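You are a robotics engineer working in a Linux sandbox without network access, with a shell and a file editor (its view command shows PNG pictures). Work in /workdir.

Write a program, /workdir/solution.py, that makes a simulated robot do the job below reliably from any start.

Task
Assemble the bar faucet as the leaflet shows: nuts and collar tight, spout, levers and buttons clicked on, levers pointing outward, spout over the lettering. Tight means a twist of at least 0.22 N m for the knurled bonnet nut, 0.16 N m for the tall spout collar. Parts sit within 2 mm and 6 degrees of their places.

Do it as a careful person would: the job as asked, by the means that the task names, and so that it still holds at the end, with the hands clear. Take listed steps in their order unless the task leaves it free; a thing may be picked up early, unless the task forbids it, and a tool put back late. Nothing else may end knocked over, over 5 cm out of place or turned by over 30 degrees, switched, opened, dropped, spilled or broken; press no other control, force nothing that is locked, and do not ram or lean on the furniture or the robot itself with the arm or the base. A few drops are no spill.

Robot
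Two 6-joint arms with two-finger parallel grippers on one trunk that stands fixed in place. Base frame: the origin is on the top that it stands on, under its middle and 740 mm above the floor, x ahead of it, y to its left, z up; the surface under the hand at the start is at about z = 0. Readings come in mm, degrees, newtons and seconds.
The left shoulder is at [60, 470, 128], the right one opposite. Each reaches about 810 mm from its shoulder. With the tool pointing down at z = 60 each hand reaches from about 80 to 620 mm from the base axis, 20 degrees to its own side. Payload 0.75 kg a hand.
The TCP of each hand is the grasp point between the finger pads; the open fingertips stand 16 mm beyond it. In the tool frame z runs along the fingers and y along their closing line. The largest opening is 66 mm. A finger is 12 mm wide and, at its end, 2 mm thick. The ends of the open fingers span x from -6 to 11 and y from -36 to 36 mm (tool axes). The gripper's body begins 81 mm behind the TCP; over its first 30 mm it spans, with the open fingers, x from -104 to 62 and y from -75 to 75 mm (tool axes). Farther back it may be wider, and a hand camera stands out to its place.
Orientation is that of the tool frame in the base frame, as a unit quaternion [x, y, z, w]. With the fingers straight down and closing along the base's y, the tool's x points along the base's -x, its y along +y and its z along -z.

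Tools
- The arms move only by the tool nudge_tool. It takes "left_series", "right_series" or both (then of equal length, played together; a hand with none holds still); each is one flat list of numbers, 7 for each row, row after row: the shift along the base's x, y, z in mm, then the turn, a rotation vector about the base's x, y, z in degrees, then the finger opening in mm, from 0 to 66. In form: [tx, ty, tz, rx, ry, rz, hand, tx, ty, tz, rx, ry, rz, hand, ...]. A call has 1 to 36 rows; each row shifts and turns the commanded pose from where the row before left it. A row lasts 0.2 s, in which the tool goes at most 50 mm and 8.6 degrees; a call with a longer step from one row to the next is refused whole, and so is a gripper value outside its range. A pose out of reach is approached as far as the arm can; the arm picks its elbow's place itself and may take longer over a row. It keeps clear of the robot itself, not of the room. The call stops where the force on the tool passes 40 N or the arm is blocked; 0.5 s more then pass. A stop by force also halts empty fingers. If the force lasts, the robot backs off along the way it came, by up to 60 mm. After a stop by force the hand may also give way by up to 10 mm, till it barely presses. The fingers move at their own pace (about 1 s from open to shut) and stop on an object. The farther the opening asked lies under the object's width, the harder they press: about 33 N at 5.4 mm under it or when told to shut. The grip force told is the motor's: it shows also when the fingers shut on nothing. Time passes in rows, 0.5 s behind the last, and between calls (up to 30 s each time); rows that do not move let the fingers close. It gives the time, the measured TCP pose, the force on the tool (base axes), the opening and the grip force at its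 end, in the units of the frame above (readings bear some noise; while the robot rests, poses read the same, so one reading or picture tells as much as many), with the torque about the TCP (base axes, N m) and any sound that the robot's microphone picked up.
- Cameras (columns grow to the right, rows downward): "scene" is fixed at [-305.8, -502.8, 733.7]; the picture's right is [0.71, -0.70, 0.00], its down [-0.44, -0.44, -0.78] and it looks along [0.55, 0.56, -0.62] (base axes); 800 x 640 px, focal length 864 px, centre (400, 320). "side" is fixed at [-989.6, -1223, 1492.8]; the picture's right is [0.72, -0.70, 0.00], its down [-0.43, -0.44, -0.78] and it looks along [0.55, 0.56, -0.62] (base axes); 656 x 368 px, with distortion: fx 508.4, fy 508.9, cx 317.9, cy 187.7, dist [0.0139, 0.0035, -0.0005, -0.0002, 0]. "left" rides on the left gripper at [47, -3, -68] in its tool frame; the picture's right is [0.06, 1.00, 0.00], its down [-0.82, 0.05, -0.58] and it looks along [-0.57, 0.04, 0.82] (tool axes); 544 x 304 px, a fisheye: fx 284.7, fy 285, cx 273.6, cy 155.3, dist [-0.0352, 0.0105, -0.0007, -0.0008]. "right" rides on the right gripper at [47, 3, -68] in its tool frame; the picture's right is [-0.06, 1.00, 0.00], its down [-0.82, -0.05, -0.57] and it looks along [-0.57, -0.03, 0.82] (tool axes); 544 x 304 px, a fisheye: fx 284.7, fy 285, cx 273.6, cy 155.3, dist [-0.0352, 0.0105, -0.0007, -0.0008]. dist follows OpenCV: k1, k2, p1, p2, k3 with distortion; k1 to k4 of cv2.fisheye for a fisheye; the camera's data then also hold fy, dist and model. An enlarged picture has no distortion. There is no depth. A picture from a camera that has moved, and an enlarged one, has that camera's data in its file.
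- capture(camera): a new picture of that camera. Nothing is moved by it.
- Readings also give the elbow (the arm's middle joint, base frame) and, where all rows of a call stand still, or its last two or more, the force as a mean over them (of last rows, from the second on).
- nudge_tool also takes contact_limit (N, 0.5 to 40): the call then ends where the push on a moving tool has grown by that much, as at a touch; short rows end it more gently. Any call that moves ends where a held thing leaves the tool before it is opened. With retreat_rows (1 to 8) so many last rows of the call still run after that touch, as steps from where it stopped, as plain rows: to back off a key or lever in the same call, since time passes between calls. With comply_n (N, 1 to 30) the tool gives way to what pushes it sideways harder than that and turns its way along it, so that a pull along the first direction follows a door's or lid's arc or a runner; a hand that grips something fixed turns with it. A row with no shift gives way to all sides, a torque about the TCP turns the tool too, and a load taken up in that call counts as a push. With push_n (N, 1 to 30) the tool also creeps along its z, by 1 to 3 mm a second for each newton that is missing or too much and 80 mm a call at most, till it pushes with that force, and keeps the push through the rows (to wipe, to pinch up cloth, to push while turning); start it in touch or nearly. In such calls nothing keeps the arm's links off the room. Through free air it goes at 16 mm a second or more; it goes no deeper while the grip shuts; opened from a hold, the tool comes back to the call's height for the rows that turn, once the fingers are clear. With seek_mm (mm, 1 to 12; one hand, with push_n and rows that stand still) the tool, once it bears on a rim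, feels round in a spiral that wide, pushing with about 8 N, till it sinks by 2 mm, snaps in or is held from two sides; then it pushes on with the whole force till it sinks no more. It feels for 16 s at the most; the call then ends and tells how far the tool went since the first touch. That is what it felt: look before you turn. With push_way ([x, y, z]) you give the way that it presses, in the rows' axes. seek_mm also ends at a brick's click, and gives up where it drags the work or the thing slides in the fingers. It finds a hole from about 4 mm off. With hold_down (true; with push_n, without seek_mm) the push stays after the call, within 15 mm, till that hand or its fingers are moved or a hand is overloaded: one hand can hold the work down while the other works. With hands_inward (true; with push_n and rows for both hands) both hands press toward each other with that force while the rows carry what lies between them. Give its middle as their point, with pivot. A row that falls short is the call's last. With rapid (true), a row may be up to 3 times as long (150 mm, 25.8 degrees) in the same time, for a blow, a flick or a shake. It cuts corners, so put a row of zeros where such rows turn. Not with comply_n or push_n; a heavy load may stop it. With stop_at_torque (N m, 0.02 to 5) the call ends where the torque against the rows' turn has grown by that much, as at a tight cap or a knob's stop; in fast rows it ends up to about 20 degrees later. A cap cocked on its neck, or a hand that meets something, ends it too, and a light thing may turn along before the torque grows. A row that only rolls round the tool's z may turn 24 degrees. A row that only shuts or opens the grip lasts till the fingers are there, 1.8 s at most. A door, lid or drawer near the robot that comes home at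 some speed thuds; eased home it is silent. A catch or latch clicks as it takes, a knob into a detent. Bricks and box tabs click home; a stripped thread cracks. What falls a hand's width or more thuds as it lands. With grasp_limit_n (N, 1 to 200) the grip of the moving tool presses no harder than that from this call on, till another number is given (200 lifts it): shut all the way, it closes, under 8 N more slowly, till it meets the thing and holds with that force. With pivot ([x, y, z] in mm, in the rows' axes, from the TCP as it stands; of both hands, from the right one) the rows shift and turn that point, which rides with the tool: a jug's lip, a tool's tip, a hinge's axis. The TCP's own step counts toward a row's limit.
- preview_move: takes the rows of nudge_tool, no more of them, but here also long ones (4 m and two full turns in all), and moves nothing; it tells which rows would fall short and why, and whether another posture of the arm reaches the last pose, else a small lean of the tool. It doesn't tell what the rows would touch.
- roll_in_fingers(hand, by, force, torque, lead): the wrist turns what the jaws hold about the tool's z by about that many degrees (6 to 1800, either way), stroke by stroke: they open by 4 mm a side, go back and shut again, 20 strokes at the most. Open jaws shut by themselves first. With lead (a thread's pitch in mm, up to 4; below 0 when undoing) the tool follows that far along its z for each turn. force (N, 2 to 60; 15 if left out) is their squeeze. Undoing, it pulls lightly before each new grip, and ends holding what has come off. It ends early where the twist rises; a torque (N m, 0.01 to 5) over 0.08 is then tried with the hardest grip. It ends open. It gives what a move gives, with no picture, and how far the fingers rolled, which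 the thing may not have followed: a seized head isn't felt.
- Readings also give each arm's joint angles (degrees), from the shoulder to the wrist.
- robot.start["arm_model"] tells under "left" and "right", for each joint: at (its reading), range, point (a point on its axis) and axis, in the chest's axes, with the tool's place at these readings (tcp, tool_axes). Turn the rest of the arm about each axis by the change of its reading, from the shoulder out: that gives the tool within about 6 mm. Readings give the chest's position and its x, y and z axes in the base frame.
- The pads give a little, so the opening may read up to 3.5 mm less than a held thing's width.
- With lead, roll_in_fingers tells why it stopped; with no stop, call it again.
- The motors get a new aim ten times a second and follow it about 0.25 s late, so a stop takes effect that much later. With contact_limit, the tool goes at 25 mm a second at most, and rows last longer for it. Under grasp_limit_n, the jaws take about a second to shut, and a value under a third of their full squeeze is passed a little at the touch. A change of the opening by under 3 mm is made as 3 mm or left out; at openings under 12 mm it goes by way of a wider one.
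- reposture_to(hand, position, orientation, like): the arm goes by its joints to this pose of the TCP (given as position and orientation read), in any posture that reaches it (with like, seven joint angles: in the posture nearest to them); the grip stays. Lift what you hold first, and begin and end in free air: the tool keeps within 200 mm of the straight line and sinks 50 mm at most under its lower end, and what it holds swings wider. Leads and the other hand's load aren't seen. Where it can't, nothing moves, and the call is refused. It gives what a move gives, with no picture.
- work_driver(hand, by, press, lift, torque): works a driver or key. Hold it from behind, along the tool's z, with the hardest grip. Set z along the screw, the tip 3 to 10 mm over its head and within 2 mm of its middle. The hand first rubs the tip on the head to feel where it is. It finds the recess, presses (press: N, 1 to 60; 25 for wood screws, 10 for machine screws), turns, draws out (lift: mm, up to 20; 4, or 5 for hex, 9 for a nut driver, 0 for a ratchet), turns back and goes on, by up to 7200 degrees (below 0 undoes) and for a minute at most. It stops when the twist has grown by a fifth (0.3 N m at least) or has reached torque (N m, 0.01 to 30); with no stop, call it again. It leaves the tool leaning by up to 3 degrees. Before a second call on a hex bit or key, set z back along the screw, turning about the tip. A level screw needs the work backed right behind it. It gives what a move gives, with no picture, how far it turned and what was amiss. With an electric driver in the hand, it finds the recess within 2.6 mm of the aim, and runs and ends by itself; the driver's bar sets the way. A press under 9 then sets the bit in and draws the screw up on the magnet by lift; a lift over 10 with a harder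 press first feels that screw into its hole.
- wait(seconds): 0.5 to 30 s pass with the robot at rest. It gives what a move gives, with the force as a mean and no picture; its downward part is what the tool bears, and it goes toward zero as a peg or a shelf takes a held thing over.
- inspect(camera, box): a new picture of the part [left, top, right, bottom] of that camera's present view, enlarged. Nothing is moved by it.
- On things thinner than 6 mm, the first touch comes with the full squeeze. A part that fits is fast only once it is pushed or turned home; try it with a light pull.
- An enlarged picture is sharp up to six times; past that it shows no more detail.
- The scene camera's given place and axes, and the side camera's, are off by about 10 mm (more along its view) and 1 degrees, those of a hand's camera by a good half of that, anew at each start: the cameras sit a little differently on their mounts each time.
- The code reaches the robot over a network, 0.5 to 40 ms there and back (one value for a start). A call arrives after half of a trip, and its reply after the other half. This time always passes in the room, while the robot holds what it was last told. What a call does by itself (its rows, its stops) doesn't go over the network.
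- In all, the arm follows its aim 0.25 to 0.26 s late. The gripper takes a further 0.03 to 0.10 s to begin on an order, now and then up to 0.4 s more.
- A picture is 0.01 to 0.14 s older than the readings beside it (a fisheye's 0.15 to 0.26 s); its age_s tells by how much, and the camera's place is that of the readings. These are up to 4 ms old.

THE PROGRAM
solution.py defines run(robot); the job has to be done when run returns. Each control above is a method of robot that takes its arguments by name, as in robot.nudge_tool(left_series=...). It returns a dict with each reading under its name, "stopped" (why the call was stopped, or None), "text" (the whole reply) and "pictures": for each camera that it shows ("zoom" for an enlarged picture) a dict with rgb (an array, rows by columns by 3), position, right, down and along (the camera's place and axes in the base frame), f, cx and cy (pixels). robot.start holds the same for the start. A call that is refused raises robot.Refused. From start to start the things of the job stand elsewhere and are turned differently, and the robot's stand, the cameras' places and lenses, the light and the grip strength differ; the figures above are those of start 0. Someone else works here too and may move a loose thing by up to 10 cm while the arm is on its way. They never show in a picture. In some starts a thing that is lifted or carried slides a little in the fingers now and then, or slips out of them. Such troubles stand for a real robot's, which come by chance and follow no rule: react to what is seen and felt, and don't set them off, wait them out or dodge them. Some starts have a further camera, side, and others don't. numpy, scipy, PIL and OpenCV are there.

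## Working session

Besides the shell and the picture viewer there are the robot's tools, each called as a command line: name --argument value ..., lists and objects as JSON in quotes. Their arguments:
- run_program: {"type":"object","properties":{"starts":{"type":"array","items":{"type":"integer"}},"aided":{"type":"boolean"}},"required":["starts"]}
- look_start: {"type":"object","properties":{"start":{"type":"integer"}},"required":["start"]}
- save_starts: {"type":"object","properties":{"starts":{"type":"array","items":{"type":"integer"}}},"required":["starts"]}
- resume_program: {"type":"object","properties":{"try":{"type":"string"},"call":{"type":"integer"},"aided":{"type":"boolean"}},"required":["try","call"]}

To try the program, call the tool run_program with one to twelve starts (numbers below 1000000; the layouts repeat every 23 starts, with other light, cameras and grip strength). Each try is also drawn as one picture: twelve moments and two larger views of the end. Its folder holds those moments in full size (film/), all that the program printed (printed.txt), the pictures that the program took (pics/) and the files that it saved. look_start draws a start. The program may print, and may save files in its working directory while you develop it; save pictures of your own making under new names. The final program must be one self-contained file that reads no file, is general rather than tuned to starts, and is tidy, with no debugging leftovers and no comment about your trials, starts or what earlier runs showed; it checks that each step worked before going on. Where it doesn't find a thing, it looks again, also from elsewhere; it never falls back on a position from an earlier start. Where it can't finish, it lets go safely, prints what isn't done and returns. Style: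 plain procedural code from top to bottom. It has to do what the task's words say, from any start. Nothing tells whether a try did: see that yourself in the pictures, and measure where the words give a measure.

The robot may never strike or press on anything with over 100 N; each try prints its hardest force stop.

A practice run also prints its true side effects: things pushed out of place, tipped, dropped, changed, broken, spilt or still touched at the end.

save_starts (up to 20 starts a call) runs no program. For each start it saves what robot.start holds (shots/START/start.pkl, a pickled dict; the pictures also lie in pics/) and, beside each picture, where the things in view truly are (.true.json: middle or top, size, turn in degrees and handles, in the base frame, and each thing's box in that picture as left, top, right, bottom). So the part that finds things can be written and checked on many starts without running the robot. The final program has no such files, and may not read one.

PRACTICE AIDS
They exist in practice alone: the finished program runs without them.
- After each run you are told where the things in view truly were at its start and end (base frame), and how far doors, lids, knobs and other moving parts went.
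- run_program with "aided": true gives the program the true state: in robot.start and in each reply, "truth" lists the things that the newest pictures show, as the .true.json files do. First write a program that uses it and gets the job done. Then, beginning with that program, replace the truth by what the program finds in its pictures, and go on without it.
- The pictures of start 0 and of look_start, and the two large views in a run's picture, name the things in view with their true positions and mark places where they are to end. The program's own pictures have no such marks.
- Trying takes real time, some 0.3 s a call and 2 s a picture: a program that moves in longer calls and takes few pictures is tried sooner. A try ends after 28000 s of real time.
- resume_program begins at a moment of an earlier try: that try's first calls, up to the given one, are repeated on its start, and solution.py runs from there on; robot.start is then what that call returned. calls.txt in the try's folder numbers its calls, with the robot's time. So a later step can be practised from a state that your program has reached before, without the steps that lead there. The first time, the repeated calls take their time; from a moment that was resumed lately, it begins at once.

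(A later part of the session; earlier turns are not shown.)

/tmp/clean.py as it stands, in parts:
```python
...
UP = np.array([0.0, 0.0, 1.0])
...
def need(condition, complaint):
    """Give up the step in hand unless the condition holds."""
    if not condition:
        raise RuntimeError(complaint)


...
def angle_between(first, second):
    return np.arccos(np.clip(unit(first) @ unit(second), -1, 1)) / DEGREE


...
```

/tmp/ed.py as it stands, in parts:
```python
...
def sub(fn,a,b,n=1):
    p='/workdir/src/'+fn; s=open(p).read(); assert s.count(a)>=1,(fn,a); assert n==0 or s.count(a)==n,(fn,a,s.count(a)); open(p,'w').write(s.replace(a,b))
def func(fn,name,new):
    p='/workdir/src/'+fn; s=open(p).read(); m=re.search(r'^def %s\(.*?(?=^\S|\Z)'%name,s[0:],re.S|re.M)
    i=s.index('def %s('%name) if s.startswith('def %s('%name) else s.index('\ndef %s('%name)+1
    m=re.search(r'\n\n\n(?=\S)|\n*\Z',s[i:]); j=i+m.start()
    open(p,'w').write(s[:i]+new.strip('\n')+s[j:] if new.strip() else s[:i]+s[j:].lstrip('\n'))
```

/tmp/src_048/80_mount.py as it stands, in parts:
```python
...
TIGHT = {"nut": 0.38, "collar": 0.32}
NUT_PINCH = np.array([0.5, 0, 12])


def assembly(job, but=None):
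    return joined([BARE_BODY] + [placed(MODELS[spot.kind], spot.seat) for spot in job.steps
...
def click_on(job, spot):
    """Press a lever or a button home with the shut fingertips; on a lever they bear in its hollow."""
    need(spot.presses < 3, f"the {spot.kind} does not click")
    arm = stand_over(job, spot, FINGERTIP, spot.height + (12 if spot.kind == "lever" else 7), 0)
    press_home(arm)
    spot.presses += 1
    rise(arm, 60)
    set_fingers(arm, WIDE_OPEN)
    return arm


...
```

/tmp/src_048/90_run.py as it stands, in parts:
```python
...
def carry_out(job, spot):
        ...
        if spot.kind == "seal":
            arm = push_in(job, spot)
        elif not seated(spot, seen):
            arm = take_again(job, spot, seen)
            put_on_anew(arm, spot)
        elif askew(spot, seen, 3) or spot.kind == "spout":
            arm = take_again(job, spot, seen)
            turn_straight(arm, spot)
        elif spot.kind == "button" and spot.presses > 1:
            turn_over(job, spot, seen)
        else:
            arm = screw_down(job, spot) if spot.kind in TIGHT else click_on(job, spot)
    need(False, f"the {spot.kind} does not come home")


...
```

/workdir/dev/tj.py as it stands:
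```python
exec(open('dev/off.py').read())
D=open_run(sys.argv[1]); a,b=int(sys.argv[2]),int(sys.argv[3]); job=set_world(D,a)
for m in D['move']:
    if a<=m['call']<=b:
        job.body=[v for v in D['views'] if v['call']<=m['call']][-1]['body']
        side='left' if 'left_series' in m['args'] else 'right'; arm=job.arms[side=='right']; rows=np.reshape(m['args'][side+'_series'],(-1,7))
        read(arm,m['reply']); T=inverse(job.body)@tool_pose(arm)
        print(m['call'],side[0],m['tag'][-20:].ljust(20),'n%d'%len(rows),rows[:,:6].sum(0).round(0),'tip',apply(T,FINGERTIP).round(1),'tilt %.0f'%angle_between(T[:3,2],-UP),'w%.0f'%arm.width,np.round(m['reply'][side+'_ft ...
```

View /workdir/m0.png

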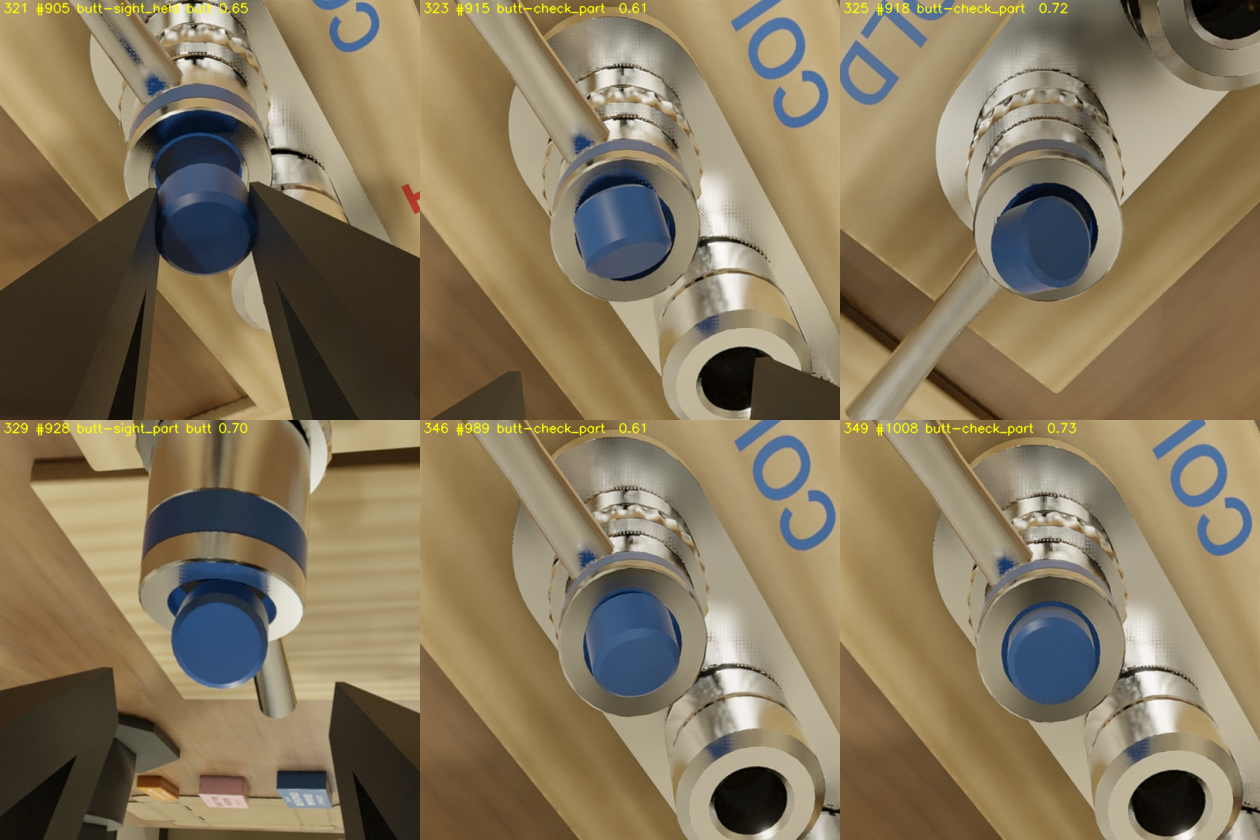

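```bash
cd /workdir; cat src/00_head.py src/10_geometry.py src/20_arm.py src/40_models.py
```

```text
"""Assemble the bar faucet with two arms and their hand cameras.

Lengths are in millimetres. A pose is a 4 x 4 matrix in the base frame unless its name says otherwise.
"""
import re
from itertools import product
from types import SimpleNamespace as Record

import cv2
import numpy as np
from scipy.spatial import cKDTree
from scipy.spatial.transform import Rotation

cv2.setNumThreads(1)
RANDOM = np.random.default_rng(0)
DEGREE = np.pi / 180
UP = np.array([0.0, 0.0, 1.0])
DOWN = np.diag([-1.0, 1.0, -1.0])


def need(condition, complaint):
    """Give up the step in hand unless the condition holds."""
    if not condition:
        raise RuntimeError(complaint)


# ---------------------------------------------------------------- geometry

def turn(vector):
    return cv2.Rodrigues(np.asarray(vector, float))[0]


def turn_vector(rotation):
    return Rotation.from_matrix(rotation).as_rotvec()


def about(axis, degrees):
    return turn(np.eye(3)["xyz".index(axis)] * degrees * DEGREE)


def nearest_rotation(matrix):
    left, _, right = np.linalg.svd(matrix)
    return left @ right


def unit(vector):
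    return vector / np.maximum(np.linalg.norm(vector, axis=-1, keepdims=True), 1e-9)


def pose(place=(0, 0, 0), rotation=np.eye(3)):
    result = np.eye(4)
    result[:3, :3], result[:3, 3] = rotation, place
    return result


def inverse(frame):
    return pose(-frame[:3, :3].T @ frame[:3, 3], frame[:3, :3].T)


def apply(frame, points):
    return np.asarray(points, float) @ frame[:3, :3].T + frame[:3, 3]


def raised(frame, height):
    return pose(UP * height) @ frame


def twisted(frame, twist):
    """The frame after a shift and a turn about its origin (six numbers, base axes)."""
    return pose(frame[:3, 3] + twist[:3], turn(twist[3:]) @ frame[:3, :3])


def twist_between(first, second):
    return np.r_[second[:3, 3] - first[:3, 3], turn_vector(second[:3, :3] @ first[:3, :3].T)]


def angle_between(first, second):
    return np.arccos(np.clip(unit(first) @ unit(second), -1, 1)) / DEGREE


def spread(across, height, tilt, yaw):
    """Covariance of a twist, from its deviations in millimetres and degrees."""
    return np.diag(np.r_[across, across, height, np.array([tilt, tilt, yaw]) * DEGREE] ** 2)


# ---------------------------------------------------------------- arms

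JOINTS = [0, 1, 3, 4, 5, 6]
WAIST, SHOULDER, ELBOW, WRIST = 0, 1, 2, 4
FRICTION = np.radians([0.14, 1.1, 0.33, 0.0, 0.17, 0.15])
STIFFNESS = np.array([0.8, 4.3, 4.0, 0.2, 0.63, 0.2]) / DEGREE
SAG = np.radians([0, 1.15, 0.65, 0, 0, 0])
WIDE_OPEN = 66.0


def make_arm(job, side):
    start = job.robot.start
    model = start["arm_model"][side]
    chest = np.round(start["chest position"])
    arm = Record(job=job, side=side, outward=1 if side == "left" else -1, opening=WIDE_OPEN, held=None,
                 offsets=np.zeros(6), shift=np.zeros(3), lag=np.zeros(6), table=np.zeros(3),
                 zero=np.radians(model["at"])[JOINTS],
                 limits=np.radians(np.array(model["range"])[JOINTS] + [4, -4]),
                 pivots=np.array(model["point"])[JOINTS] + chest,
                 axes=unit(np.array(model["axis"])[JOINTS]),
                 home=pose(model["tcp"] + chest, nearest_rotation(np.transpose(model["tool_axes"]))))
    arm.limits[[WAIST, SHOULDER, ELBOW, WRIST], 0] = np.radians([-70, -40, 26, 12])
    arm.limits[WAIST, 1] = np.radians(130)
    read(arm, start)
    arm.given_mount = arm.mount = inverse(tool_pose(arm)) @ camera_pose(start["pictures"][side])
    arm.lens = make_view(arm, start["pictures"][side])
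    return arm


def forward(arm, joints):
    """Tool pose, its Jacobian and the joints' pivots."""
    frame, axes, pivots = np.eye(4), [], []
    for axis, pivot, angle in zip(arm.axes, arm.pivots, joints - arm.zero):
        axes.append(frame[:3, :3] @ axis)
        pivots.append(apply(frame, pivot))
        rotation = turn(axis * angle)
        frame = frame @ pose(pivot - rotation @ pivot, rotation)
    tool, axes, pivots = frame @ arm.home, np.array(axes), np.array(pivots)
    return tool, np.hstack([np.cross(axes, tool[:3, 3] - pivots), axes]).T, pivots


def solve(arm, goal, joints):
    """Joint angles near the given ones that reach the goal, or None."""
    for _ in range(25):
        tool, jacobian, _ = forward(arm, joints)
        step = np.linalg.lstsq(jacobian, twist_between(tool, goal), rcond=None)[0]
        size = abs(step).max()
        joints = joints + step * min(1, 0.4 / (size + 1e-9))
        if size < 1e-3:
            return joints
    return None


def joints_for(arm, goal):
    """True joint angles, elbow up and within their limits, that reach the goal, or None."""
    outward = goal[:3, 3] - arm.pivots[0]
    joints = np.radians([0, 10, 90, 0, 80, 0.0])
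    joints[0] = np.arctan2(outward[1], outward[0]) * arm.axes[0, 2]
    tool, jacobian, _ = forward(arm, joints)
    joints[5] = twist_between(tool, goal)[3:] @ jacobian[3:, 5]
    joints = solve(arm, goal, joints)
    if joints is None:
        return None
    joints = (joints + np.pi) % (2 * np.pi) - np.pi
    low, high = arm.limits.T + arm.offsets
    return joints if (joints > low).all() and (joints < high).all() else None


def tool_pose(arm):
    return forward(arm, arm.joints + arm.offsets)[0]


def heading(arm):
    """The tool's yaw in degrees, as tool_rotation takes it."""
    return np.degrees(np.arctan2(*-tool_pose(arm)[1::-1, 0]))


def nearest_arm(job, place):
    return min(job.arms, key=lambda arm: np.linalg.norm((place - arm.pivots[0])[:2]))


def other_arm(arm):
    return next(other for other in arm.job.arms if other is not arm)


def read(arm, reply):
    """Take the arm's joint angles, its grip and the torques on its joints from a reply."""
    joints = np.radians(reply[arm.side + "_joint angles"])[JOINTS]
    tool, jacobian, pivots = forward(arm, joints)
    rows = np.vstack([np.eye(6) / DEGREE, jacobian[:3]])
    gap = np.r_[np.zeros(6), reply[arm.side + "_position"] + arm.shift - tool[:3, 3]]
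    arm.joints = joints + np.linalg.lstsq(rows, gap, rcond=None)[0]
    arm.width = reply[arm.side + "_width"]
    moments = np.cross(pivots[WRIST] - pivots, reply[arm.side + "_ft_force"]) / 1000 + reply[arm.side + "_wrist_torque"]
    arm.torques = (jacobian[3:].T * moments).sum(1)


def call(job, control, **arguments):
    reply = getattr(job.robot, control)(**arguments)
    for arm in job.arms:
        read(arm, reply)
    # A part snaps or clicks as it goes home, and pops as it comes off again.
    for sound in re.findall("snap|click|pop", str(reply.get("heard"))):
        job.clicked = sound != "pop"
    return reply


def send(arm, rows, **options):
    """Play rows of shift and turn with the arm's present opening."""
    for first in range(0, len(rows), 36):
        series = [float(value) for row in rows[first:first + 36] for value in (*row, arm.opening)]
        reply = call(arm.job, "nudge_tool", **{arm.side + "_series": series}, **options)
        if reply["stopped"]:
            break
    if "force on the tool" in str(reply["stopped"]):
        # The motors now aim at where the arm is.
        arm.lag = SAG.copy()
    if arm.held and (arm.width < KINDS[arm.held.kind].width - 6 or "left the tool" in str(reply["stopped"])):
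        lost, arm.held = arm.held, None
        arm.job.lost_at = arm.job.dropped_at = apply(tool_pose(arm), lost.in_hand[:3, 3])
        need(False, f"the {lost.kind} slipped out of the fingers")
    return reply


def rows_between(arm, commands):
    """Rows that take the arm's command through a series of joint angles."""
    tools, rows = [forward(arm, joints)[0] for joints in commands], []
    for first, second in zip(tools, tools[1:]):
        step = twist_between(first, second) / np.repeat([1, DEGREE], 3)
        count = int(max(np.linalg.norm(step[:3]) / 48, np.linalg.norm(step[3:]) / 8.4)) + 1
        rows += [step / count] * count
    return rows


def command(arm):
    """The joint angles that the motors aim at, reckoned from how the joints last moved and what they bear."""
    for joint, torques, slack in ((SHOULDER, (-23.5, -2, 3.8, 25), 0.6), (ELBOW, (-22, -1.8, 1.8, 22), 0.45)):
        felt = np.interp(arm.torques[joint], torques, FRICTION[joint] * np.array([1, 1, -1, -1]) + np.radians([5, 0, 0, -5]))
        if abs(felt - arm.lag[joint]) > slack * DEGREE:
            arm.lag[joint] = felt
    return arm.joints + arm.lag - SAG


def follow(arm, path, rest=3):
    """Run through a path of true joint angles, adding what each joint's friction swallows where it turns back."""
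    last, commands = arm.joints + arm.offsets, [command(arm)]
    for joints in path:
        arm.lag = np.where(abs(joints - last) > 0.02 * DEGREE, np.sign(joints - last) * FRICTION, arm.lag)
        last = joints
        commands.append(joints - arm.offsets + arm.lag - SAG)
    return send(arm, rows_between(arm, commands) + [np.zeros(6)] * rest)


def bear_down(arm, force):
    """Set the motors' aims so that the fingertips press straight down with this force; none takes the load off."""
    tool, jacobian, _ = forward(arm, arm.joints + arm.offsets)
    torques = -force / 1000 * (jacobian[2] + np.cross(jacobian[3:].T, 12 * tool[:3, 2])[:, 2])
    start, arm.lag = command(arm), torques / STIFFNESS + np.clip(torques / 0.5, -1, 1) * FRICTION
    return send(arm, rows_between(arm, np.linspace(start, arm.joints + arm.lag - SAG, 5)) + [np.zeros(6)] * 2)


def roll(arm, degrees, step, **options):
    """Turn the tool about its own z, clockwise as seen from behind it."""
    count = int(abs(degrees) / step) + 1
    row = np.r_[0, 0, 0, forward(arm, command(arm))[0][:3, 2] * degrees / count]
    return send(arm, [row] * count + [np.zeros(6)] * 2, **options)


def straight_path(arm, start, end, speed=36.0):
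    """Joint angles that take the tool along a straight line, at up to so many millimetres a row."""
    here, there = (forward(arm, joints)[0][:3, 3] for joints in (start, end))
    count = int(1.4 * max(np.linalg.norm(there - here) / speed, abs(end - start).max() / (8 * DEGREE))) + 1
    path = []
    for share in (1 - np.cos(np.arange(1, count + 1) * np.pi / count)) / 2:
        blend = start + share * (end - start)
        joints = solve(arm, pose(here + share * (there - here), forward(arm, blend)[0][:3, :3]), blend)
        path.append(np.clip(blend if joints is None else joints, *(arm.limits.T + arm.offsets)))
    return path


def move(arm, goal, speed=36.0):
    end = joints_for(arm, goal)
    need(end is not None, f"the {arm.side} arm cannot reach there")
    return follow(arm, straight_path(arm, arm.joints + arm.offsets, end, speed))


def miss(arm, goal, tip):
    """How far a point of the tool is from where it is to be."""
    return apply(goal, tip) - apply(tool_pose(arm), tip)


def inch(arm, goal, tip):
    """One short, exact step for a point of the tool; the sticky shoulder is spared where a slight lean will do."""
    joints = arm.joints + arm.offsets
    tool, jacobian, _ = forward(arm, joints)
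    jacobian[:3] += np.cross(jacobian[3:].T, tool[:3, :3] @ tip).T
    error = twist_between(tool @ pose(tip), goal @ pose(tip))
    step = np.linalg.solve(jacobian, error)
    need(abs(step[[WAIST, SHOULDER, ELBOW]]).max() < 15 * DEGREE, f"the {arm.side} arm cannot reach there")
    sliding = step[SHOULDER] > 0 and arm.lag[SHOULDER] > 0.7 * DEGREE
    if not sliding and abs(step[SHOULDER]) < 1.2 * DEGREE:
        jacobian[:, SHOULDER] = 0
        weights = np.diag([1, 1, 1, 10, 10, 10.0])
        step = np.linalg.lstsq(weights @ jacobian, weights @ error, rcond=None)[0]
    count = int(np.linalg.norm(error[:3]) / 5) + 1
    return follow(arm, [joints + step * (row + 1) / count for row in range(count)], rest=1)


def lower(arm, goal, tip, tolerance=1.0, back=UP):
    """Come down to the goal from the given side in ever shorter steps, correcting sideways at each."""
    for _ in range(10):
        error = miss(arm, goal, tip)
        gap = -error @ back
        if gap < 1.2 and np.linalg.norm(error + gap * back) < tolerance:
            return True
        left = 0.4 * gap - 1 if gap > 5 else min(gap, 0)
        if inch(arm, pose(back * left) @ goal, tip)["stopped"]:
            break
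    return False


def set_fingers(arm, opening, **options):
    arm.opening = min(opening, WIDE_OPEN)
    return send(arm, [np.zeros(6)] * 2, **options)


def camera_pose(picture):
    return pose(picture["position"], nearest_rotation(np.transpose([picture[key] for key in ("right", "down", "along")])))


# ---------------------------------------------------------------- the faucet's parts

PORT_SPACING = 50.8
PORT_TOP = 72.0
BLOCK_TOP = -36.2
BLOCK_HALF = np.array([60.2, 110.5])
LETTERING = -43.15


def block_edges():
    """The tap body's block and lettering; origin on top of the middle port, x away from the lettering, y toward HOT."""
    x, z, (depth, length) = LETTERING, BLOCK_TOP, BLOCK_HALF
    edges = [line((side * depth, -105, z - 1.6), (side * depth, 105, z - 1.6), 24) for side in (-1, 1)]
    edges += [line((-55, side * length, z - 1.6), (55, side * length, z - 1.6), 14) for side in (-1, 1)]
    edges += [line((x - 7, y, z), (x + (7 if y > 50 else 4), y, z), 4) for y in (73.1, 70.0, 63.2, 60.1, 35.8, 32.6)]
    edges += [line((x - 4, y, z), (x + 4, y, z), 4) for y in (-53.7, -56.5, -65.7, -68.5)]
    edges += [line((x + 7.6, 28.3, z), (x + 7.6, 40.3, z), 4), line((x - 6.8, -55, z), (x - 6.8, -63, z), 4)]
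    edges += [ring(7.9, z, 49.6, 16, x, y_radius=7.8), ring(5.4, z, 49.6, 12, x, y_radius=4.6),
              ring(7.0, z, -44.75, 16, x, y_radius=6.9), ring(4.7, z, -44.75, 12, x, y_radius=4.0),
              ring(7.0, z, -30.5, 10, x, (-10, 190), 6.9)]
    return edges


def port_model():
    rims = [ring(radius, z, count=20) for radius, z in ((9.45, -1.55), (10.5, 0), (12.6, 0), (13.55, -1.55))]
    return make_model(rims, [post(13.55, BLOCK_TOP, -1.3)])


def joined(models):
    return make_model([model.edges for model in models], [solid for model in models for solid in model.rods])


BARE_BODY = joined([make_model(block_edges())] + [placed(port_model(), pose((0, y * PORT_SPACING, 0))) for y in (-1, 0, 1)])
```

```bash
cd /workdir; cat src/30_vision.py src/50_calibrate.py
```

```text
# ---------------------------------------------------------------- pictures

CELL = 2.0
CELLS = np.stack(np.mgrid[-40:660:CELL, -620:620:CELL], -1)
# Cross-sections of a finger in tool axes: z, least and greatest x, inner and outer y beyond half the opening.
FINGER = np.array([[15, -1.6, 8.6, -0.1, 1.2], [-25, -16.4, 16.4, 4, 19.5], [-36, -21, 25, 5, 21], [-62, -33, 25, 5, 21]])


def make_view(arm, picture):
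    rgb = picture["rgb"]
    view = Record(arm=arm, size=np.array(rgb.shape[1::-1]), distances=None,
                  focal=np.array([picture["f"], picture.get("fy", picture["f"])]),
                  centre=np.array([picture["cx"], picture["cy"]]) - 0.5,
                  fisheye=picture["dist"] if picture.get("model") == "fisheye" else None,
                  image=np.log(cv2.GaussianBlur(rgb.astype(np.float32), (0, 0), 0.9) + 30),
                  joints=solve(arm, pose(arm.shift) @ camera_pose(picture) @ inverse(arm.given_mount), arm.joints))
    view.tool = forward(arm, view.joints + arm.offsets)[0]
    view.pose = view.tool @ arm.mount
    view.mask = finger_mask(view, arm.width)
    return view


def look(arm, place=None, radius=None):
    """A picture from the hand's camera: all of it, or enlarged around a place."""
    robot = arm.job.robot
    if place is None:
        return make_view(arm, robot.capture(camera=arm.side)["pictures"][arm.side])
    point = apply(inverse(tool_pose(arm) @ arm.mount), place)
    half = np.clip(arm.lens.focal[0] * radius / np.linalg.norm(point), 45, arm.lens.size[1] / 2 - 1)
    middle = np.clip(to_pixels(arm.lens, point), half, arm.lens.size - half)
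    box = [int(value) for value in (*(middle - half), *(middle + half))]
    return make_view(arm, robot.inspect(camera=arm.side, box=box)["pictures"]["zoom"])


def to_pixels(view, points):
    """Pixels of points given in the camera's axes."""
    if view.fisheye is None:
        return points[..., :2] / np.maximum(points[..., 2:], 1e-3) * view.focal + view.centre
    sideways = np.maximum(np.hypot(points[..., :1], points[..., 1:2]), 1e-6)
    angle = np.arctan2(sideways, points[..., 2:])
    bent = angle * np.polyval([*view.fisheye[::-1], 1], angle * angle)
    return points[..., :2] / sideways * bent * view.focal + view.centre


def project(view, points):
    return to_pixels(view, apply(inverse(view.pose), points))


def sample(image, pixels):
    pixels = np.atleast_2d(pixels).astype(np.float32)
    grid = pixels if pixels.ndim == 3 else pixels[None]
    values = cv2.remap(image, grid, None, cv2.INTER_LINEAR, borderMode=cv2.BORDER_REPLICATE)
    return values if pixels.ndim == 3 else values[0]


def in_sight(view, pixels):
    inside = (pixels > 3).all(-1) & (pixels < view.size - 4).all(-1)
    return inside & (sample(view.mask, pixels) == 0) if inside.any() else inside


def finger_mask(view, width):
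    """Which pixels the fingers cover."""
    mask = np.zeros(view.size[::-1], np.uint8)
    sections = np.vstack([np.linspace(first, second, 4) for first, second in zip(FINGER, FINGER[1:])])
    for side in (-1, 1):
        rims = [[(x, side * (width / 2 + y), z) for x in np.linspace(low, high, 4) for y in (inner, outer)]
                for z, low, high, inner, outer in sections]
        for first, second in zip(rims, rims[1:]):
            fill_hull(mask, project(view, apply(view.tool, first + second)))
    return cv2.dilate(mask, np.ones((int(view.focal[0] / 55) | 1,) * 2, np.uint8))


def fill_hull(mask, pixels):
    return cv2.fillConvexPoly(mask, cv2.convexHull(np.clip(pixels, -2e4, 2e4).astype(np.int32)), 255)


def top_view(view, height):
    """The picture laid out on the cells of a level plane, and which of them it shows."""
    pixels = project(view, np.insert(CELLS, 2, height, 2))
    return sample(view.image, pixels), in_sight(view, pixels)


def best_rectangle(feature, half, margin, yaws):
    """The level pose of the rectangle whose cells stand out most against a margin around them."""
    steps = np.arange(-(np.hypot(*half) + margin) // CELL, (np.hypot(*half) + margin) // CELL + 2) * CELL
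    offsets = np.stack(np.meshgrid(steps, steps, indexing="ij"), -1)
    best = (-np.inf, None)
    for yaw in yaws:
        beyond = (abs(offsets @ about("z", yaw)[:2, :2]) - half).max(2)
        inside, around = (beyond < 0) & (beyond > -2 * margin), (beyond >= 0) & (beyond < margin)
        response = cv2.filter2D(np.float32(feature), -1, np.float32(inside / inside.sum() - around / around.sum()))
        if response.max() > best[0]:
            best = response.max(), pose((*CELLS.reshape(-1, 2)[response.argmax()], 0), about("z", yaw))
    return best[1]


# ---------------------------------------------------------------- fitting edge models to pictures

def ring(radius, z, y=0.0, count=28, x=0.0, arc=(0, 360), y_radius=None):
    """Edge points, each with its direction, around a level circle or oval."""
    angle = np.radians(arc[0] + (np.arange(count) + 0.5) / count * (arc[1] - arc[0]))
    cos, sin, zero, wide = np.cos(angle), np.sin(angle), np.zeros(count), y_radius or radius
    return np.c_[x + radius * cos, y + wide * sin, z + zero, unit(np.c_[-radius * sin, wide * cos, zero])]


def line(start, end, count):
    start, end = np.asarray(start, float), np.asarray(end, float)
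    shares = (np.arange(count)[:, None] + 0.5) / count
    return np.c_[start + shares * (end - start), np.tile(unit(end - start), (count, 1))]


def rod(start, end, radius, outlined=True):
    """A solid cylinder: it hides edges, and its outline is an edge itself."""
    start, end = np.asarray(start, float), np.asarray(end, float)
    return Record(start=start, end=end, radius=radius, outlined=outlined)


def post(radius, low, high, y=0.0, outlined=True):
    return rod((0, y, low), (0, y, high), radius, outlined)


def make_model(edges, rods=()):
    return Record(edges=np.vstack(edges), rods=list(rods))


def placed(model, frame):
    edges = np.c_[apply(frame, model.edges[:, :3]), model.edges[:, 3:] @ frame[:3, :3].T]
    return make_model([edges], [rod(apply(frame, r.start), apply(frame, r.end), r.radius, r.outlined) for r in model.rods])


def surface(model, frame):
    """Points all over a model's edges and rods."""
    points = [model.edges[:, :3]]
    for solid in model.rods:
        span = solid.end - solid.start
        rim = ring(solid.radius, 0, count=int(6 + solid.radius))[:, :2] @ np.linalg.svd(span[None])[2][1:]
        points += [centre + rim for centre in np.linspace(solid.start, solid.end, int(np.linalg.norm(span) / 6) + 2)]
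    return apply(frame, np.vstack(points))


def hidden(points, eye, rods):
    result = np.zeros(len(points), bool)
    for solid in rods:
        length = np.linalg.norm(solid.end - solid.start)
        axis, offset, sight = (solid.end - solid.start) / length, points - solid.start, eye - points
        level, climb = offset @ axis, sight @ axis + 1e-6
        offset, sight = offset - level[:, None] * axis, sight - climb[:, None] * axis
        first, second = (0.2 - level) / climb, (length - 0.2 - level) / climb
        enter, leave = np.maximum(np.minimum(first, second), 0), np.minimum(np.maximum(first, second), 1)
        nearest = np.clip(-(offset * sight).sum(1) / ((sight * sight).sum(1) + 1e-9), enter, leave)
        result |= (leave > enter) & (((offset + nearest[:, None] * sight) ** 2).sum(1) < (solid.radius - 0.15) ** 2)
    return result


def visible_edges(view, model, frame):
    """The model's edges and outlines that face the camera, in the base frame."""
    eye = apply(inverse(frame), view.pose[:3, 3])
    edges = [model.edges]
    for solid in model.rods:
        span, toward = solid.end - solid.start, eye - solid.start
        across = toward - unit(span) * (toward @ unit(span))
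        distance = np.linalg.norm(across)
        count = int(np.linalg.norm(span) / 2.5 * distance / np.linalg.norm(toward))
        if solid.outlined and count and distance > 1.3 * solid.radius:
            cos = solid.radius / distance
            sideways = np.cross(unit(span), across) * np.sqrt(1 - cos * cos)
            for rim in (cos * (cos * across + sideways), cos * (cos * across - sideways)):
                edges.append(line(solid.start + rim, solid.end + rim, count))
    edges = np.vstack(edges)
    return placed(make_model([edges[~hidden(edges[:, :3], eye, model.rods)]]), frame).edges


def edges_in_picture(view, model, frame):
    """Visible edge points, their pixels and normals, and how far a twist of the model moves them along these."""
    edges = visible_edges(view, model, frame)
    edges = edges[in_sight(view, project(view, edges[:, :3]))]
    points = edges[:, :3]
    pixels = project(view, points)
    slopes = np.stack([(project(view, points + 0.01 * axis) - pixels) * 100 for axis in np.eye(3)], 1)
    normals = unit(np.einsum("nji,nj->ni", slopes, edges[:, 3:])[:, ::-1] * [1, -1])
    slopes = np.einsum("nji,ni->nj", slopes, normals)
    return points, pixels, normals, np.c_[slopes, np.cross(points - frame[:3, 3], slopes)]


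def edge_distances(view):
    """For eight directions, each pixel's distance from an edge of that direction."""
    if view.distances is None:
        slopes = [cv2.Sobel(view.image, -1, order, 1 - order, scale=500) for order in (1, 0)]
        strongest = (slopes[0] ** 2 + slopes[1] ** 2).argmax(2)[..., None]
        across, down = (np.take_along_axis(slope, strongest, 2)[..., 0] for slope in slopes)
        edges = (cv2.Canny(across.astype(np.int16), down.astype(np.int16), 60, 110, L2gradient=True) > 0) & (view.mask == 0)
        direction = np.arctan2(down, across) * 8 / np.pi
        view.distances = np.stack([
            cv2.distanceTransform(np.uint8(~edges | (abs((direction - index + 4) % 8 - 4) >= 1)), cv2.DIST_L2, 3)
            for index in range(8)]).clip(0, 500)
    return view.distances


def closeness(view, pixels, normals, slack):
    """Mean nearness of edge points to picture edges of their direction, from 0 to 1."""
    direction = np.round(np.arctan2(normals[:, 1], normals[:, 0]) * 8 / np.pi).astype(int) % 8
    cells = np.clip(pixels + 0.5, 0, view.size - 1).astype(int)
    return (1 / (1 + (edge_distances(view)[direction, cells[..., 1], cells[..., 0]] / slack) ** 2)).mean(-1)


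def scatter(covariance, count):
    return RANDOM.standard_normal((count, 6)) @ np.linalg.cholesky(covariance).T


def search(view, model, guess, covariance, keep=3):
    """The likeliest poses of a model near a guess, found by trying many and shaking the best."""
    points, _, normals, slopes = edges_in_picture(view, model, guess)
    if len(points) < 12:
        return []
    some = RANDOM.permutation(len(points))[:120]
    camera = inverse(view.pose)
    points, normals = np.float32(points[some] - guess[:3, 3]), normals[some]
    prior, metric = np.linalg.inv(covariance), slopes.T @ slopes / len(slopes)

    def merit(twists, slack):
        rotations = np.float32(camera[:3, :3] @ Rotation.from_rotvec(twists[:, 3:]).as_matrix())
        moved = points @ rotations.transpose(0, 2, 1) + np.float32(apply(camera, guess[:3, 3] + twists[:, :3]))[:, None]
        return 100 * closeness(view, to_pixels(view, moved), normals, slack) - 0.5 * ((twists @ prior) * twists).sum(1)

    doubt = np.sqrt(np.trace(metric @ covariance))
    twists = np.vstack([np.zeros(6), scatter(1.5 * covariance, int(np.clip(30 * doubt ** 1.5, 200, 6000)))])
    slack = float(np.clip(doubt / 4, 1.5, 7))
    twists = twists[np.argsort(-merit(twists, slack))[:16]]
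    for slack in np.geomspace(slack, 1.3, int(5 + slack)):
        trials = twists[:, None] + scatter(np.linalg.inv(3 * prior + 5 * metric / slack ** 2), 16 * 24).reshape(16, 24, 6)
        trials[:, 0] = twists
        merits = merit(trials.reshape(-1, 6), slack).reshape(16, 24)
        twists = trials[np.arange(16), merits.argmax(1)]
    best = []
    for twist in twists[np.argsort(-merits.max(1))]:
        if len(best) < keep and all((twist - other) @ metric @ (twist - other) > 4 for other in best):
            best.append(twist)
    return [twisted(guess, twist) for twist in best]


def edge_peaks(view, pixels, normals, reach):
    """The three strongest picture edges along each normal: their offsets and weights."""
    steps = np.arange(-reach - 2, reach + 3)
    track = pixels[:, None] + steps[:, None] * normals[:, None]
    before, middle, after = (sample(view.image, track + shift * normals[:, None, ::-1] * [1, -1]) for shift in (-1.3, 0, 1.3))
    profile = (before + middle + after) / 3
    slope = np.linalg.norm(profile[:, 2:] - profile[:, :-2], axis=2) / 2
    crosswise = np.linalg.norm(after - before, axis=2)[:, 2:-2] / 2.6
    left, peak, right = slope[:, :-2], slope[:, 1:-1], slope[:, 2:]
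    strength = np.maximum(peak - crosswise - 0.007, 0) * ((peak > left) & (peak >= right))
    offsets = steps[2:-2] + 0.5 * (left - right) / np.minimum(left - 2 * peak + right, -1e-6)
    order = np.argsort(-strength, 1)[:, :3]
    strength, offsets = np.take_along_axis(strength, order, 1), np.take_along_axis(offsets, order, 1)
    return np.where(strength > 0, offsets, 1e3), strength / (strength + 0.025)


def refine(views, model, frame, guess, covariance):
    """Pull a model onto the edges of one or more pictures. The score is the share of its edges that were found."""
    prior = np.linalg.inv(covariance)
    for reach, slacks in ((7, (5, 3.5, 2.5, 1.8)), (3, (1.8, 1.5, 1.5))):
        found = []
        for view in views:
            _, pixels, normals, slopes = edges_in_picture(view, model, frame)
            if len(pixels):
                found.append((slopes, *edge_peaks(view, pixels, normals, reach)))
        if sum(len(item[0]) for item in found) < 12:
            return None
        slopes, offsets, weights = (np.vstack(item) for item in zip(*found))
        strayed, twist = twist_between(guess, frame), np.zeros(6)
        for slack in slacks:
            gaps = offsets - (slopes @ twist)[:, None]
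            pulls = weights / (1 + (gaps / slack) ** 2) ** 2
            score = pulls.max(1).mean()
            pulls = pulls ** 2 / (pulls.sum(1, keepdims=True) + 1e-9) * 2 / slack ** 2
            information = (slopes.T * pulls.sum(1)) @ slopes
            twist += np.linalg.solve(information + prior, (pulls * gaps).sum(1) @ slopes - prior @ (twist + strayed))
        frame = twisted(frame, twist)
    strayed += twist
    return Record(pose=frame, score=score, count=len(slopes), information=information,
                  merit=100 * score - 0.5 * strayed @ prior @ strayed)


def fit(views, model, guess, covariance, tries=1, good=0.75):
    """The best pose of a model near a guess, or None; the search starts anew from elsewhere till it is good."""
    best = None
    for twist in np.vstack([np.zeros(6), scatter(1.5 * covariance, tries - 1)]):
        frames = search(views[-1], model, twisted(guess, twist), covariance)
        fits = [refine(views, model, frame, guess, covariance) for frame in frames]
        best = max(filter(None, [best, *fits]), key=lambda found: found.merit, default=None)
        if best and best.score > good:
            break
    return best


def evidence(view, model, frame):
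    """How clearly a picture shows a model's edges, their weakest direction most; those that fall on each other count once."""
    _, pixels, normals, slopes = edges_in_picture(view, model, frame)
    if len(pixels) < 12:
        return 0.0
    offsets, weights = edge_peaks(view, pixels, normals, 3)
    hits = (weights / (1 + (offsets / 1.5) ** 2) ** 2).max(1)
    near = 1.5 * np.linalg.norm(slopes[:, :3], axis=1).max()
    shares = 1 / np.exp(-((pixels[:, None] - pixels) ** 2).sum(2) / near ** 2).sum(1)
    shown = np.linalg.solve((normals.T * shares) @ normals + 0.1 * np.eye(2), (normals.T * shares * hits) @ normals)
    return (np.sort(np.linalg.eigvals(shown).real) @ [0.7, 0.3] - 0.2) * shares.sum() ** 0.5

# ---------------------------------------------------------------- calibrating each arm on its fingers and on the tap body

SIGHT = np.array([-0.33, 0.0, 0.94])
# Six joint offsets, the twist of the camera's mount, and the body's x, y and yaw.
CALIBRATION_DOUBT = np.r_[np.radians([0.6, 0.8, 0.8, 2.5, 2.5, 2.5]), 6, 6, 6, np.radians([0.7] * 3), 40, 40, 0.3]
# Yaw, lean and distance of the pictures taken for it.
CALIBRATION_VIEWS = [(0, 0, 250), (40, 0, 180), (85, 0, 200), (60, 20, 360), (20, 25, 180), (-30, 10, 240), (-80, 0, 190),
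                     (-20, 0, 150)]


def tool_rotation(arm, place, yaw, lean):
    """Fingers down, turned by the yaw and pointing away from the arm's base by the lean."""
    outward = unit((place - arm.pivots[0]) * [1, 1, 0])
    return turn(np.cross(outward, UP) * lean * DEGREE) @ about("z", yaw) @ DOWN


def vantage(arm, place, distance, yaw, lean):
    """The tool pose from which the camera sees the place clear of the fingers."""
    rotation = tool_rotation(arm, place, yaw, lean)
    return pose(place - rotation @ (arm.mount[:3, 3] + distance * SIGHT), rotation)


def face(arm, place, distance, yaw, lean=0):
    """Go straight to a vantage, leaning further outward if it is out of reach."""
    goals = [vantage(arm, place, distance, yaw, lean + more) for more in range(0, 50, 5)]
    move(arm, next((goal for goal in goals if joints_for(arm, goal) is not None), goals[0]))


def body_at(x, y, yaw):
    return pose((x, y, PORT_TOP), turn(UP * yaw))


def finger_model(width):
    edges = []
    for side in (-1, 1):
        corners = np.array([[15.3, 16.9, -19.8], [8.6, 1.1, 14.7], [8.6, -0.1, 14.7], [-1.6, -0.1, 14.7], [-14.4, 3.5, -19.8]])
        corners = (corners + [0, width / 2, 0]) * [1, side, 1]
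        edges += [line(corners[0], corners[1], 16), line(corners[2], corners[3], 10), line(corners[3], corners[4], 16)]
    return make_model(edges)


def calibration_gap(arm, state, sighting):
    """The twist from where a picture shows the fingers or the body to where the calibration has them."""
    tool = forward(arm, sighting.joints + state[:6])[0]
    seen = tool @ twisted(arm.given_mount, state[6:12]) @ sighting.relative
    return twist_between(seen, tool if sighting.fingers else body_at(*state[12:]))


def calibration_slopes(arm, state, sighting):
    gap = calibration_gap(arm, state, sighting)
    steps = CALIBRATION_DOUBT * 1e-3
    return gap, np.transpose([calibration_gap(arm, state + step, sighting) - gap for step in np.diag(steps)]) / steps


def adjust(arm, calibration):
    """Fit the arm's offsets, the camera's mount and the body's place to all sightings so far."""
    state = calibration.state
    for _ in range(3):
        information = np.diag(CALIBRATION_DOUBT ** -2.0)
        pull = -information @ np.r_[state[:12], np.zeros(3)]
        for sighting in calibration.sightings:
            gap, slopes = calibration_slopes(arm, state, sighting)
            sighting.misfit = gap @ sighting.weight @ gap
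            weight = sighting.weight / (1 + sighting.misfit / 20 * (sighting.passes > 1))
            information += slopes.T @ weight @ slopes
            pull -= slopes.T @ weight @ gap
            sighting.passes += 1
        state = state + np.linalg.solve(information, pull)
    calibration.state, calibration.doubt = state, np.linalg.inv(information)
    calibration.body = body_at(*state[12:])
    arm.offsets, arm.mount = state[:6].copy(), twisted(arm.given_mount, state[6:12])


def add_sighting(arm, calibration, view, model, guess, fingers=False):
    """Fit a model where the calibration expects it and, if it is there, learn from it."""
    sighting = Record(joints=view.joints, relative=inverse(view.pose) @ guess, fingers=fingers, passes=0)
    slopes = calibration_slopes(arm, calibration.state, sighting)[1]
    floor = spread(0.25, 0.25, 0.08, 0.08)
    found = fit([view], model, guess, 1.5 * slopes @ calibration.doubt @ slopes.T + 9 * floor, *((30, 0.8) if fingers else (5, 0.6)))
    if found is None or found.score < 0.4 or found.count < 60:
        return False
    sighting.relative = inverse(view.pose) @ found.pose
    sighting.weight = np.linalg.inv(np.linalg.inv(found.information + 1e-6 * np.eye(6)) + floor)
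    calibration.sightings.append(sighting)
    adjust(arm, calibration)
    return True


def sight_fingers(arm, calibration):
    view = look(arm, tool_pose(arm)[:3, 3], 60)
    view.mask[:] = 0
    return add_sighting(arm, calibration, view, finger_model(arm.width), view.tool, fingers=True)


def spot_body(view):
    """The x, y and yaw at which a picture shows a row of three brass ports."""
    image, seen = top_view(view, PORT_TOP - 12)
    seen &= np.linalg.norm(CELLS - view.pose[:2, 3], axis=2) < 1.2 * view.pose[2, 3]
    warmth = (image[..., 0] + image[..., 1]) / 2 - image[..., 2]
    frame = best_rectangle(np.clip(warmth - np.median(warmth[seen]), 0, 0.7) * seen, (14, 64), 14, range(-45, 46, 3))
    return (*frame[:2, 3], np.arctan2(frame[1, 0], frame[0, 0]))


def calibrate(arm):
    """Find the arm's joint offsets and its camera's mount from pictures; gives the tap body's x, y and yaw."""
    for first_yaw in (0, 30, -30, 60):
        arm.offsets, arm.mount = np.zeros(6), arm.given_mount
        calibration = Record(state=np.zeros(15), doubt=np.diag(CALIBRATION_DOUBT ** 2), sightings=[])
        face(arm, np.array([290.0, 0, 50]), 290, -arm.outward * first_yaw)
        spot = sight_fingers(arm, calibration) and spot_body(look(arm))
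        if not spot:
            continue
        calibration.state[12:] = spot
        calibration.doubt[12:, 12:] = np.diag([5, 5, 3 * DEGREE]) ** 2
        body = body_at(*spot)
        if not add_sighting(arm, calibration, look(arm, apply(body, (0, 0, -20)), 140), BARE_BODY, body):
            continue
        for index, (yaw, lean, distance) in enumerate(CALIBRATION_VIEWS):
            body = calibration.body
            face(arm, apply(body, (-15, 25 * arm.outward, -20)), distance, -arm.outward * yaw, lean)
            add_sighting(arm, calibration, look(arm, apply(body, (-10, 0, -20)), 110), BARE_BODY, body)
            if index % 3 == 0:
                sight_fingers(arm, calibration)
        good = [sighting.fingers for sighting in calibration.sightings if sighting.misfit < 25]
        if good.count(True) >= 2 and good.count(False) >= 6:
            return calibration.state[12:]
    need(False, "the tap body was not found")


def rebase(arm, seen, agreed):
    """Turn and shift the arm's model so that it has the tap body where both arms agree it is."""
    arm.offsets[0] += (agreed[2] - seen[2]) * arm.axes[0, 2]
    base = arm.pivots[0]
    arm.shift = body_at(*agreed)[:3, 3] - base - turn(UP * (agreed[2] - seen[2])) @ (body_at(*seen)[:3, 3] - base)
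    arm.pivots, arm.home = arm.pivots + arm.shift, pose(arm.shift) @ arm.home
```

```bash
cd /workdir; python dev/tj.py 048_start342 966 1005
```

```text
967 r :click_on/stand_over n5 [ 3. -8. 13.  3. -2.  8.] tip [  1.4 -49.9  98.1] tilt 0 w24 [10. 16.  2.] el 53  
969 r :click_on/stand_over n7 [ -1.  -0. -29.  -1.   1.  -1.] tip [ -0.8 -52.   70.3] tilt 1 w0 [14. 22.  5.] el 59  
970 r :click_on/stand_over n4 [ -1.   3. -12.   0.  -0.   0.] tip [ -0.7 -50.6  59.9] tilt 0 w0 [13. 20.  5.] el 61  
971 r :click_on/stand_over n3 [ 1.  0. -6.  0. -0.  0.] tip [ -0.6 -50.4  56.4] tilt 0 w0 [13. 20.  7.] el 62  
972 r :click_on/stand_over n2 [ 3. -1. -4.  0.  0. -1.] tip [ -0.7 -50.3  56.3] tilt 1 w0 [11. 19. 10.] el 63  
973 r :click_on/stand_over n2 [ 1. -0. -4.  0. -0. -0.] tip [ -0.5 -50.2  56.4] tilt 1 w0 [ 4. 10.  7.] el 64  
974 r :click_on/stand_over n2 [ 2.  1. -9. -2.  1.  1.] tip [  0.1 -51.6  55.7] tilt 0 w0 [-11. -15.  -2.] el 63  
975 r :click_on/stand_over n2 [-2.  2. -4. -0.  0.  0.] tip [  0.8 -50.9  55.7] tilt 0 w0 [-11. -17.   4.] el 62  
976 r :click_on/stand_over n2 [-1. -1.  4.  0. -0. -1.] tip [  0.7 -51.2  55.7] tilt 0 w0 [ -9. -15.   0.] el 62  
977 r :click_on/stand_over n2 [-0.  2. -4. -0.  0.  0.] tip [  1.  -51.   55.8] tilt 1 w0 [-2. -5. 10.] el 62  
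978 r :click_on/stand_over n2 [ 1. -1.  3.  1.  0. -0.] tip [  1.7 -50.4  56.1] tilt 1 w0 [ 4.  7. 15.] el 62  
979 r :click_on/press_home n6 [-2. -1. -5. -1.  0.  0.] tip [  1.1 -50.7  55.6] tilt 1 w0 [ 8. 10. 19.] el 63  
980 r :click_on/press_home n6 [-1. -1. -7. -1.  1.  0.] tip [ -0.  -51.6  55.3] tilt 0 w0 [-0. -4. 18.] el 63  
981 r :click_on/press_home n6 [-1. -1. -7. -1.  0. -0.] tip [ -0.5 -51.8  55. ] tilt 0 w0 [ 2.  2. 24.] el 63  
982 r :click_on/press_home n6 [-1. -1. -6. -1.  0.  0.] tip [ -0.6 -51.9  54.9] tilt 0 w0 [ 6.  9. 32.] el 63  
983 r :click_on/press_home n6 [-1. -1. -4. -1.  0.  0.] tip [ -0.9 -52.3  54.5] tilt 0 w0 [ 1.  2. 29.] el 63  
984 r :click_on/press_home n6 [ 0.  0.  0.  0. -0. -0.] tip [ -1.  -52.3  54.3] tilt 0 w0 [ 2. -0. 29.] el 63  
985 r :click_on/press_home n6 [ 4.  7. 49.  6. -4. -0.] tip [  0.8 -48.3  59.9] tilt 1 w0 [-4. -6. -4.] el 62  
986 r 1:carry_out/click_on n9 [-0. -1. 52. -1.  0.  1.] tip [  1.9 -46.3 122.7] tilt 2 w0 [-13. -21. -10.] el 48  
987 r 1:carry_out/click_on n2 [0. 0. 0. 0. 0. 0.] tip [  1.7 -45.9 122.4] tilt 1 w66 [-12. -20. -10.] el 47  
990 r :click_on/stand_over n5 [ -3.  -7. -11.   0.  -0.  -0.] tip [ -0.1 -51.2  94.1] tilt 0 w24 [11. 15.  2.] el 55  
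992 r :click_on/stand_over n7 [  0.   1. -27.  -0.   0.  -1.] tip [ -1.1 -51.7  67.4] tilt 1 w0 [15. 22.  4.] el 60  
993 r :click_on/stand_over n4 [  1.   1. -11.   0.  -0.  -0.] tip [ -0.6 -50.6  58.3] tilt 0 w0 [12. 20.  4.] el 62  
994 r :click_on/stand_over n3 [ 2. -0. -5.  0. -0.  0.] tip [ -0.2 -50.4  54.8] tilt 0 w0 [13. 22.  6.] el 63  
995 r :click_on/stand_over n2 [ 0. -0. -3. -0.  0. -1.] tip [ -0.1 -50.2  54.8] tilt 1 w0 [ 5. 10.  2.] el 63  
996 r :click_on/stand_over n2 [ 0. -0. -4. -0.  0. -0.] tip [  0.2 -50.3  54.6] tilt 1 w0 [11. 19.  9.] el 64  
997 r :click_on/stand_over n2 [  1.   2. -11.  -2.   1.   1.] tip [ -0.4 -51.9  54. ] tilt 0 w0 [-12. -18.  -1.] el 62  
998 r :click_on/stand_over n2 [-1.  4. -3.  0. -0. -0.] tip [  1.2 -50.7  54.7] tilt 0 w0 [ -9. -17.   5.] el 62  
999 r :click_on/stand_over n2 [-2. -1.  5.  1. -0.  1.] tip [  2.9 -49.5  55.3] tilt 1 w0 [ 9. 10. 15.] el 62  
1000 r :click_on/stand_over n2 [-2. -0. -1. -0.  1.  0.] tip [  2.8 -49.6  55.2] tilt 1 w0 [ 7.  7. 13.] el 62  
1001 r :click_on/stand_over n2 [-1.  1. -1. -0.  0.  0.] tip [  0.  -49.1  55.2] tilt 0 w0 [ 2. -1.  7.] el 62  
1002 r :click_on/press_home n6 [ -0.  -2. -14.  -2.   1.  -0.] tip [ -0.2 -51.8  53.5] tilt 0 w0 [ 2.  0. 19.] el 63  
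1003 r :click_on/press_home n6 [-1. -1. -7. -1.  0.  0.] tip [ -0.7 -51.5  49.7] tilt 0 w0 [ 9. 10. 26.] el 63 snap 
1004 r :click_on/press_home n6 [ 2.  4. 32.  4. -2. -0.] tip [ -0.9 -48.7  52.8] tilt 0 w0 [ -6. -10.  -5.] el 62  
1005 r 1:carry_out/click_on n9 [-0. -1. 52. -1.  0.  1.] tip [ -0.5 -47.1 113.3] tilt 1 w0 [-13. -21. -10.] el 49  
```

```bash
cd /workdir; python - <<'E'
import sys; sys.path.insert(0,'dev')
from ed import *
func('80_mount.py','seated','''def slant_of(frame):
    return angle_between(frame[:3, 2], UP)


def seated(spot, seen):
    """Whether a part is seen to sit on its spot; a cocked button is by turns gripped anew and left to the press."""
    if seen is None:
        return False
    shift = seen[:3, 3] - spot.seat[:3, 3]
    most = 5 if spot.kind != "button" else COCKED if spot.retaken < 2 + spot.presses // 3 else 50
    return np.hypot(*shift[:2]) < 2.5 and abs(shift[2]) < 4 and slant_of(seen) < most
''')
sub('80_mount.py','''NUT_PINCH = np.array([0.5, 0, 12])
''','''NUT_PINCH = np.array([0.5, 0, 12])
# The slant from which a button counts as cocked in its hollow.
COCKED = 12
''')
sub('80_mount.py','need(spot.presses < 3, f"the {spot.kind} does not click")','need(spot.presses < 6, f"the {spot.kind} does not click")')
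sub('90_run.py','elif spot.kind == "button" and spot.presses > 1:','elif spot.kind == "button" and spot.presses > 1 and slant_of(seen) < COCKED:')
E
grep -n "angle_between([a-z_.]*\[:3, 2\], UP)" src/*.py; diff -r /tmp/src_048 src; cat dev/xcock.py
```

```text
src/65_survey.py:173:    return abs(angle_between(frame[:3, 2], UP) - KINDS[kind_name].rests[0]) > 60
src/80_mount.py:349:    return angle_between(frame[:3, 2], UP)
diff -r /tmp/src_048/80_mount.py src/80_mount.py
8a9,10
> # The slant from which a button counts as cocked in its hollow.
> COCKED = 12
295c297
<     need(spot.presses < 3, f"the {spot.kind} does not click")
---
>     need(spot.presses < 6, f"the {spot.kind} does not click")
345a348,351
> def slant_of(frame):
>     return angle_between(frame[:3, 2], UP)
> 
> 
347c353
<     """Whether a part is seen to sit on its spot; a cocked button that the fingers cannot set straight is left to the press."""
---
>     """Whether a part is seen to sit on its spot; a cocked button is by turns gripped anew and left to the press."""
350,351c356,358
<     shift, tilt = seen[:3, 3] - spot.seat[:3, 3], 5 if spot.kind != "button" else 12 if spot.retaken < 2 else 45
<     return np.hypot(*shift[:2]) < 2.5 and abs(shift[2]) < 4 and angle_between(seen[:3, 2], UP) < tilt
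---
>     shift = seen[:3, 3] - spot.seat[:3, 3]
>     most = 5 if spot.kind != "button" else COCKED if spot.retaken < 2 + spot.presses // 3 else 50
>     return np.hypot(*shift[:2]) < 2.5 and abs(shift[2]) < 4 and slant_of(seen) < most
diff -r /tmp/src_048/90_run.py src/90_run.py
53c53
<         elif spot.kind == "button" and spot.presses > 1:
---
>         elif spot.kind == "button" and spot.presses > 1 and slant_of(seen) < COCKED:

# ======== practice only: let go of seals and buttons off their middles; mount one button upside down
MAX_TROUBLES=20
_k=int(os.getcwd().rsplit('start',1)[1]); _r=np.random.default_rng(_k)
WRONG={('button',1),('button',-1),('seal',1),('seal',0),('seal',-1)}
FLIP={('button',1 if _k%4 else -1)} if _k%2==0 else set()
WRONG-=FLIP
_sink=sink
def sink(arm,spot,*a):
    key=(spot.kind,round(spot.y/50))
    if key not in WRONG: return _sink(arm,spot,*a)
    WRONG.discard(key); job=arm.job; off=about('z',_r.uniform(0,360))[:,0]*_r.uniform(1.9,2.9); say('INJECT aim',key,off)
    job.body=pose(off)@job.body; lower(arm,goal_at(arm,spot,spot.entry+2),foot(arm.held),0.8)
    r=_sink(arm,spot,*a); job.body=pose(-off)@job.body
    return True
_find=find
def find(job,spot):
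    parts=_find(job,spot); key=(spot.kind,round(spot.y/50))
    if key in FLIP:
        FLIP.discard(key); say('INJECT flip')
        for p in parts: p.pose=p.pose@UPSIDE_DOWN
    return parts
```

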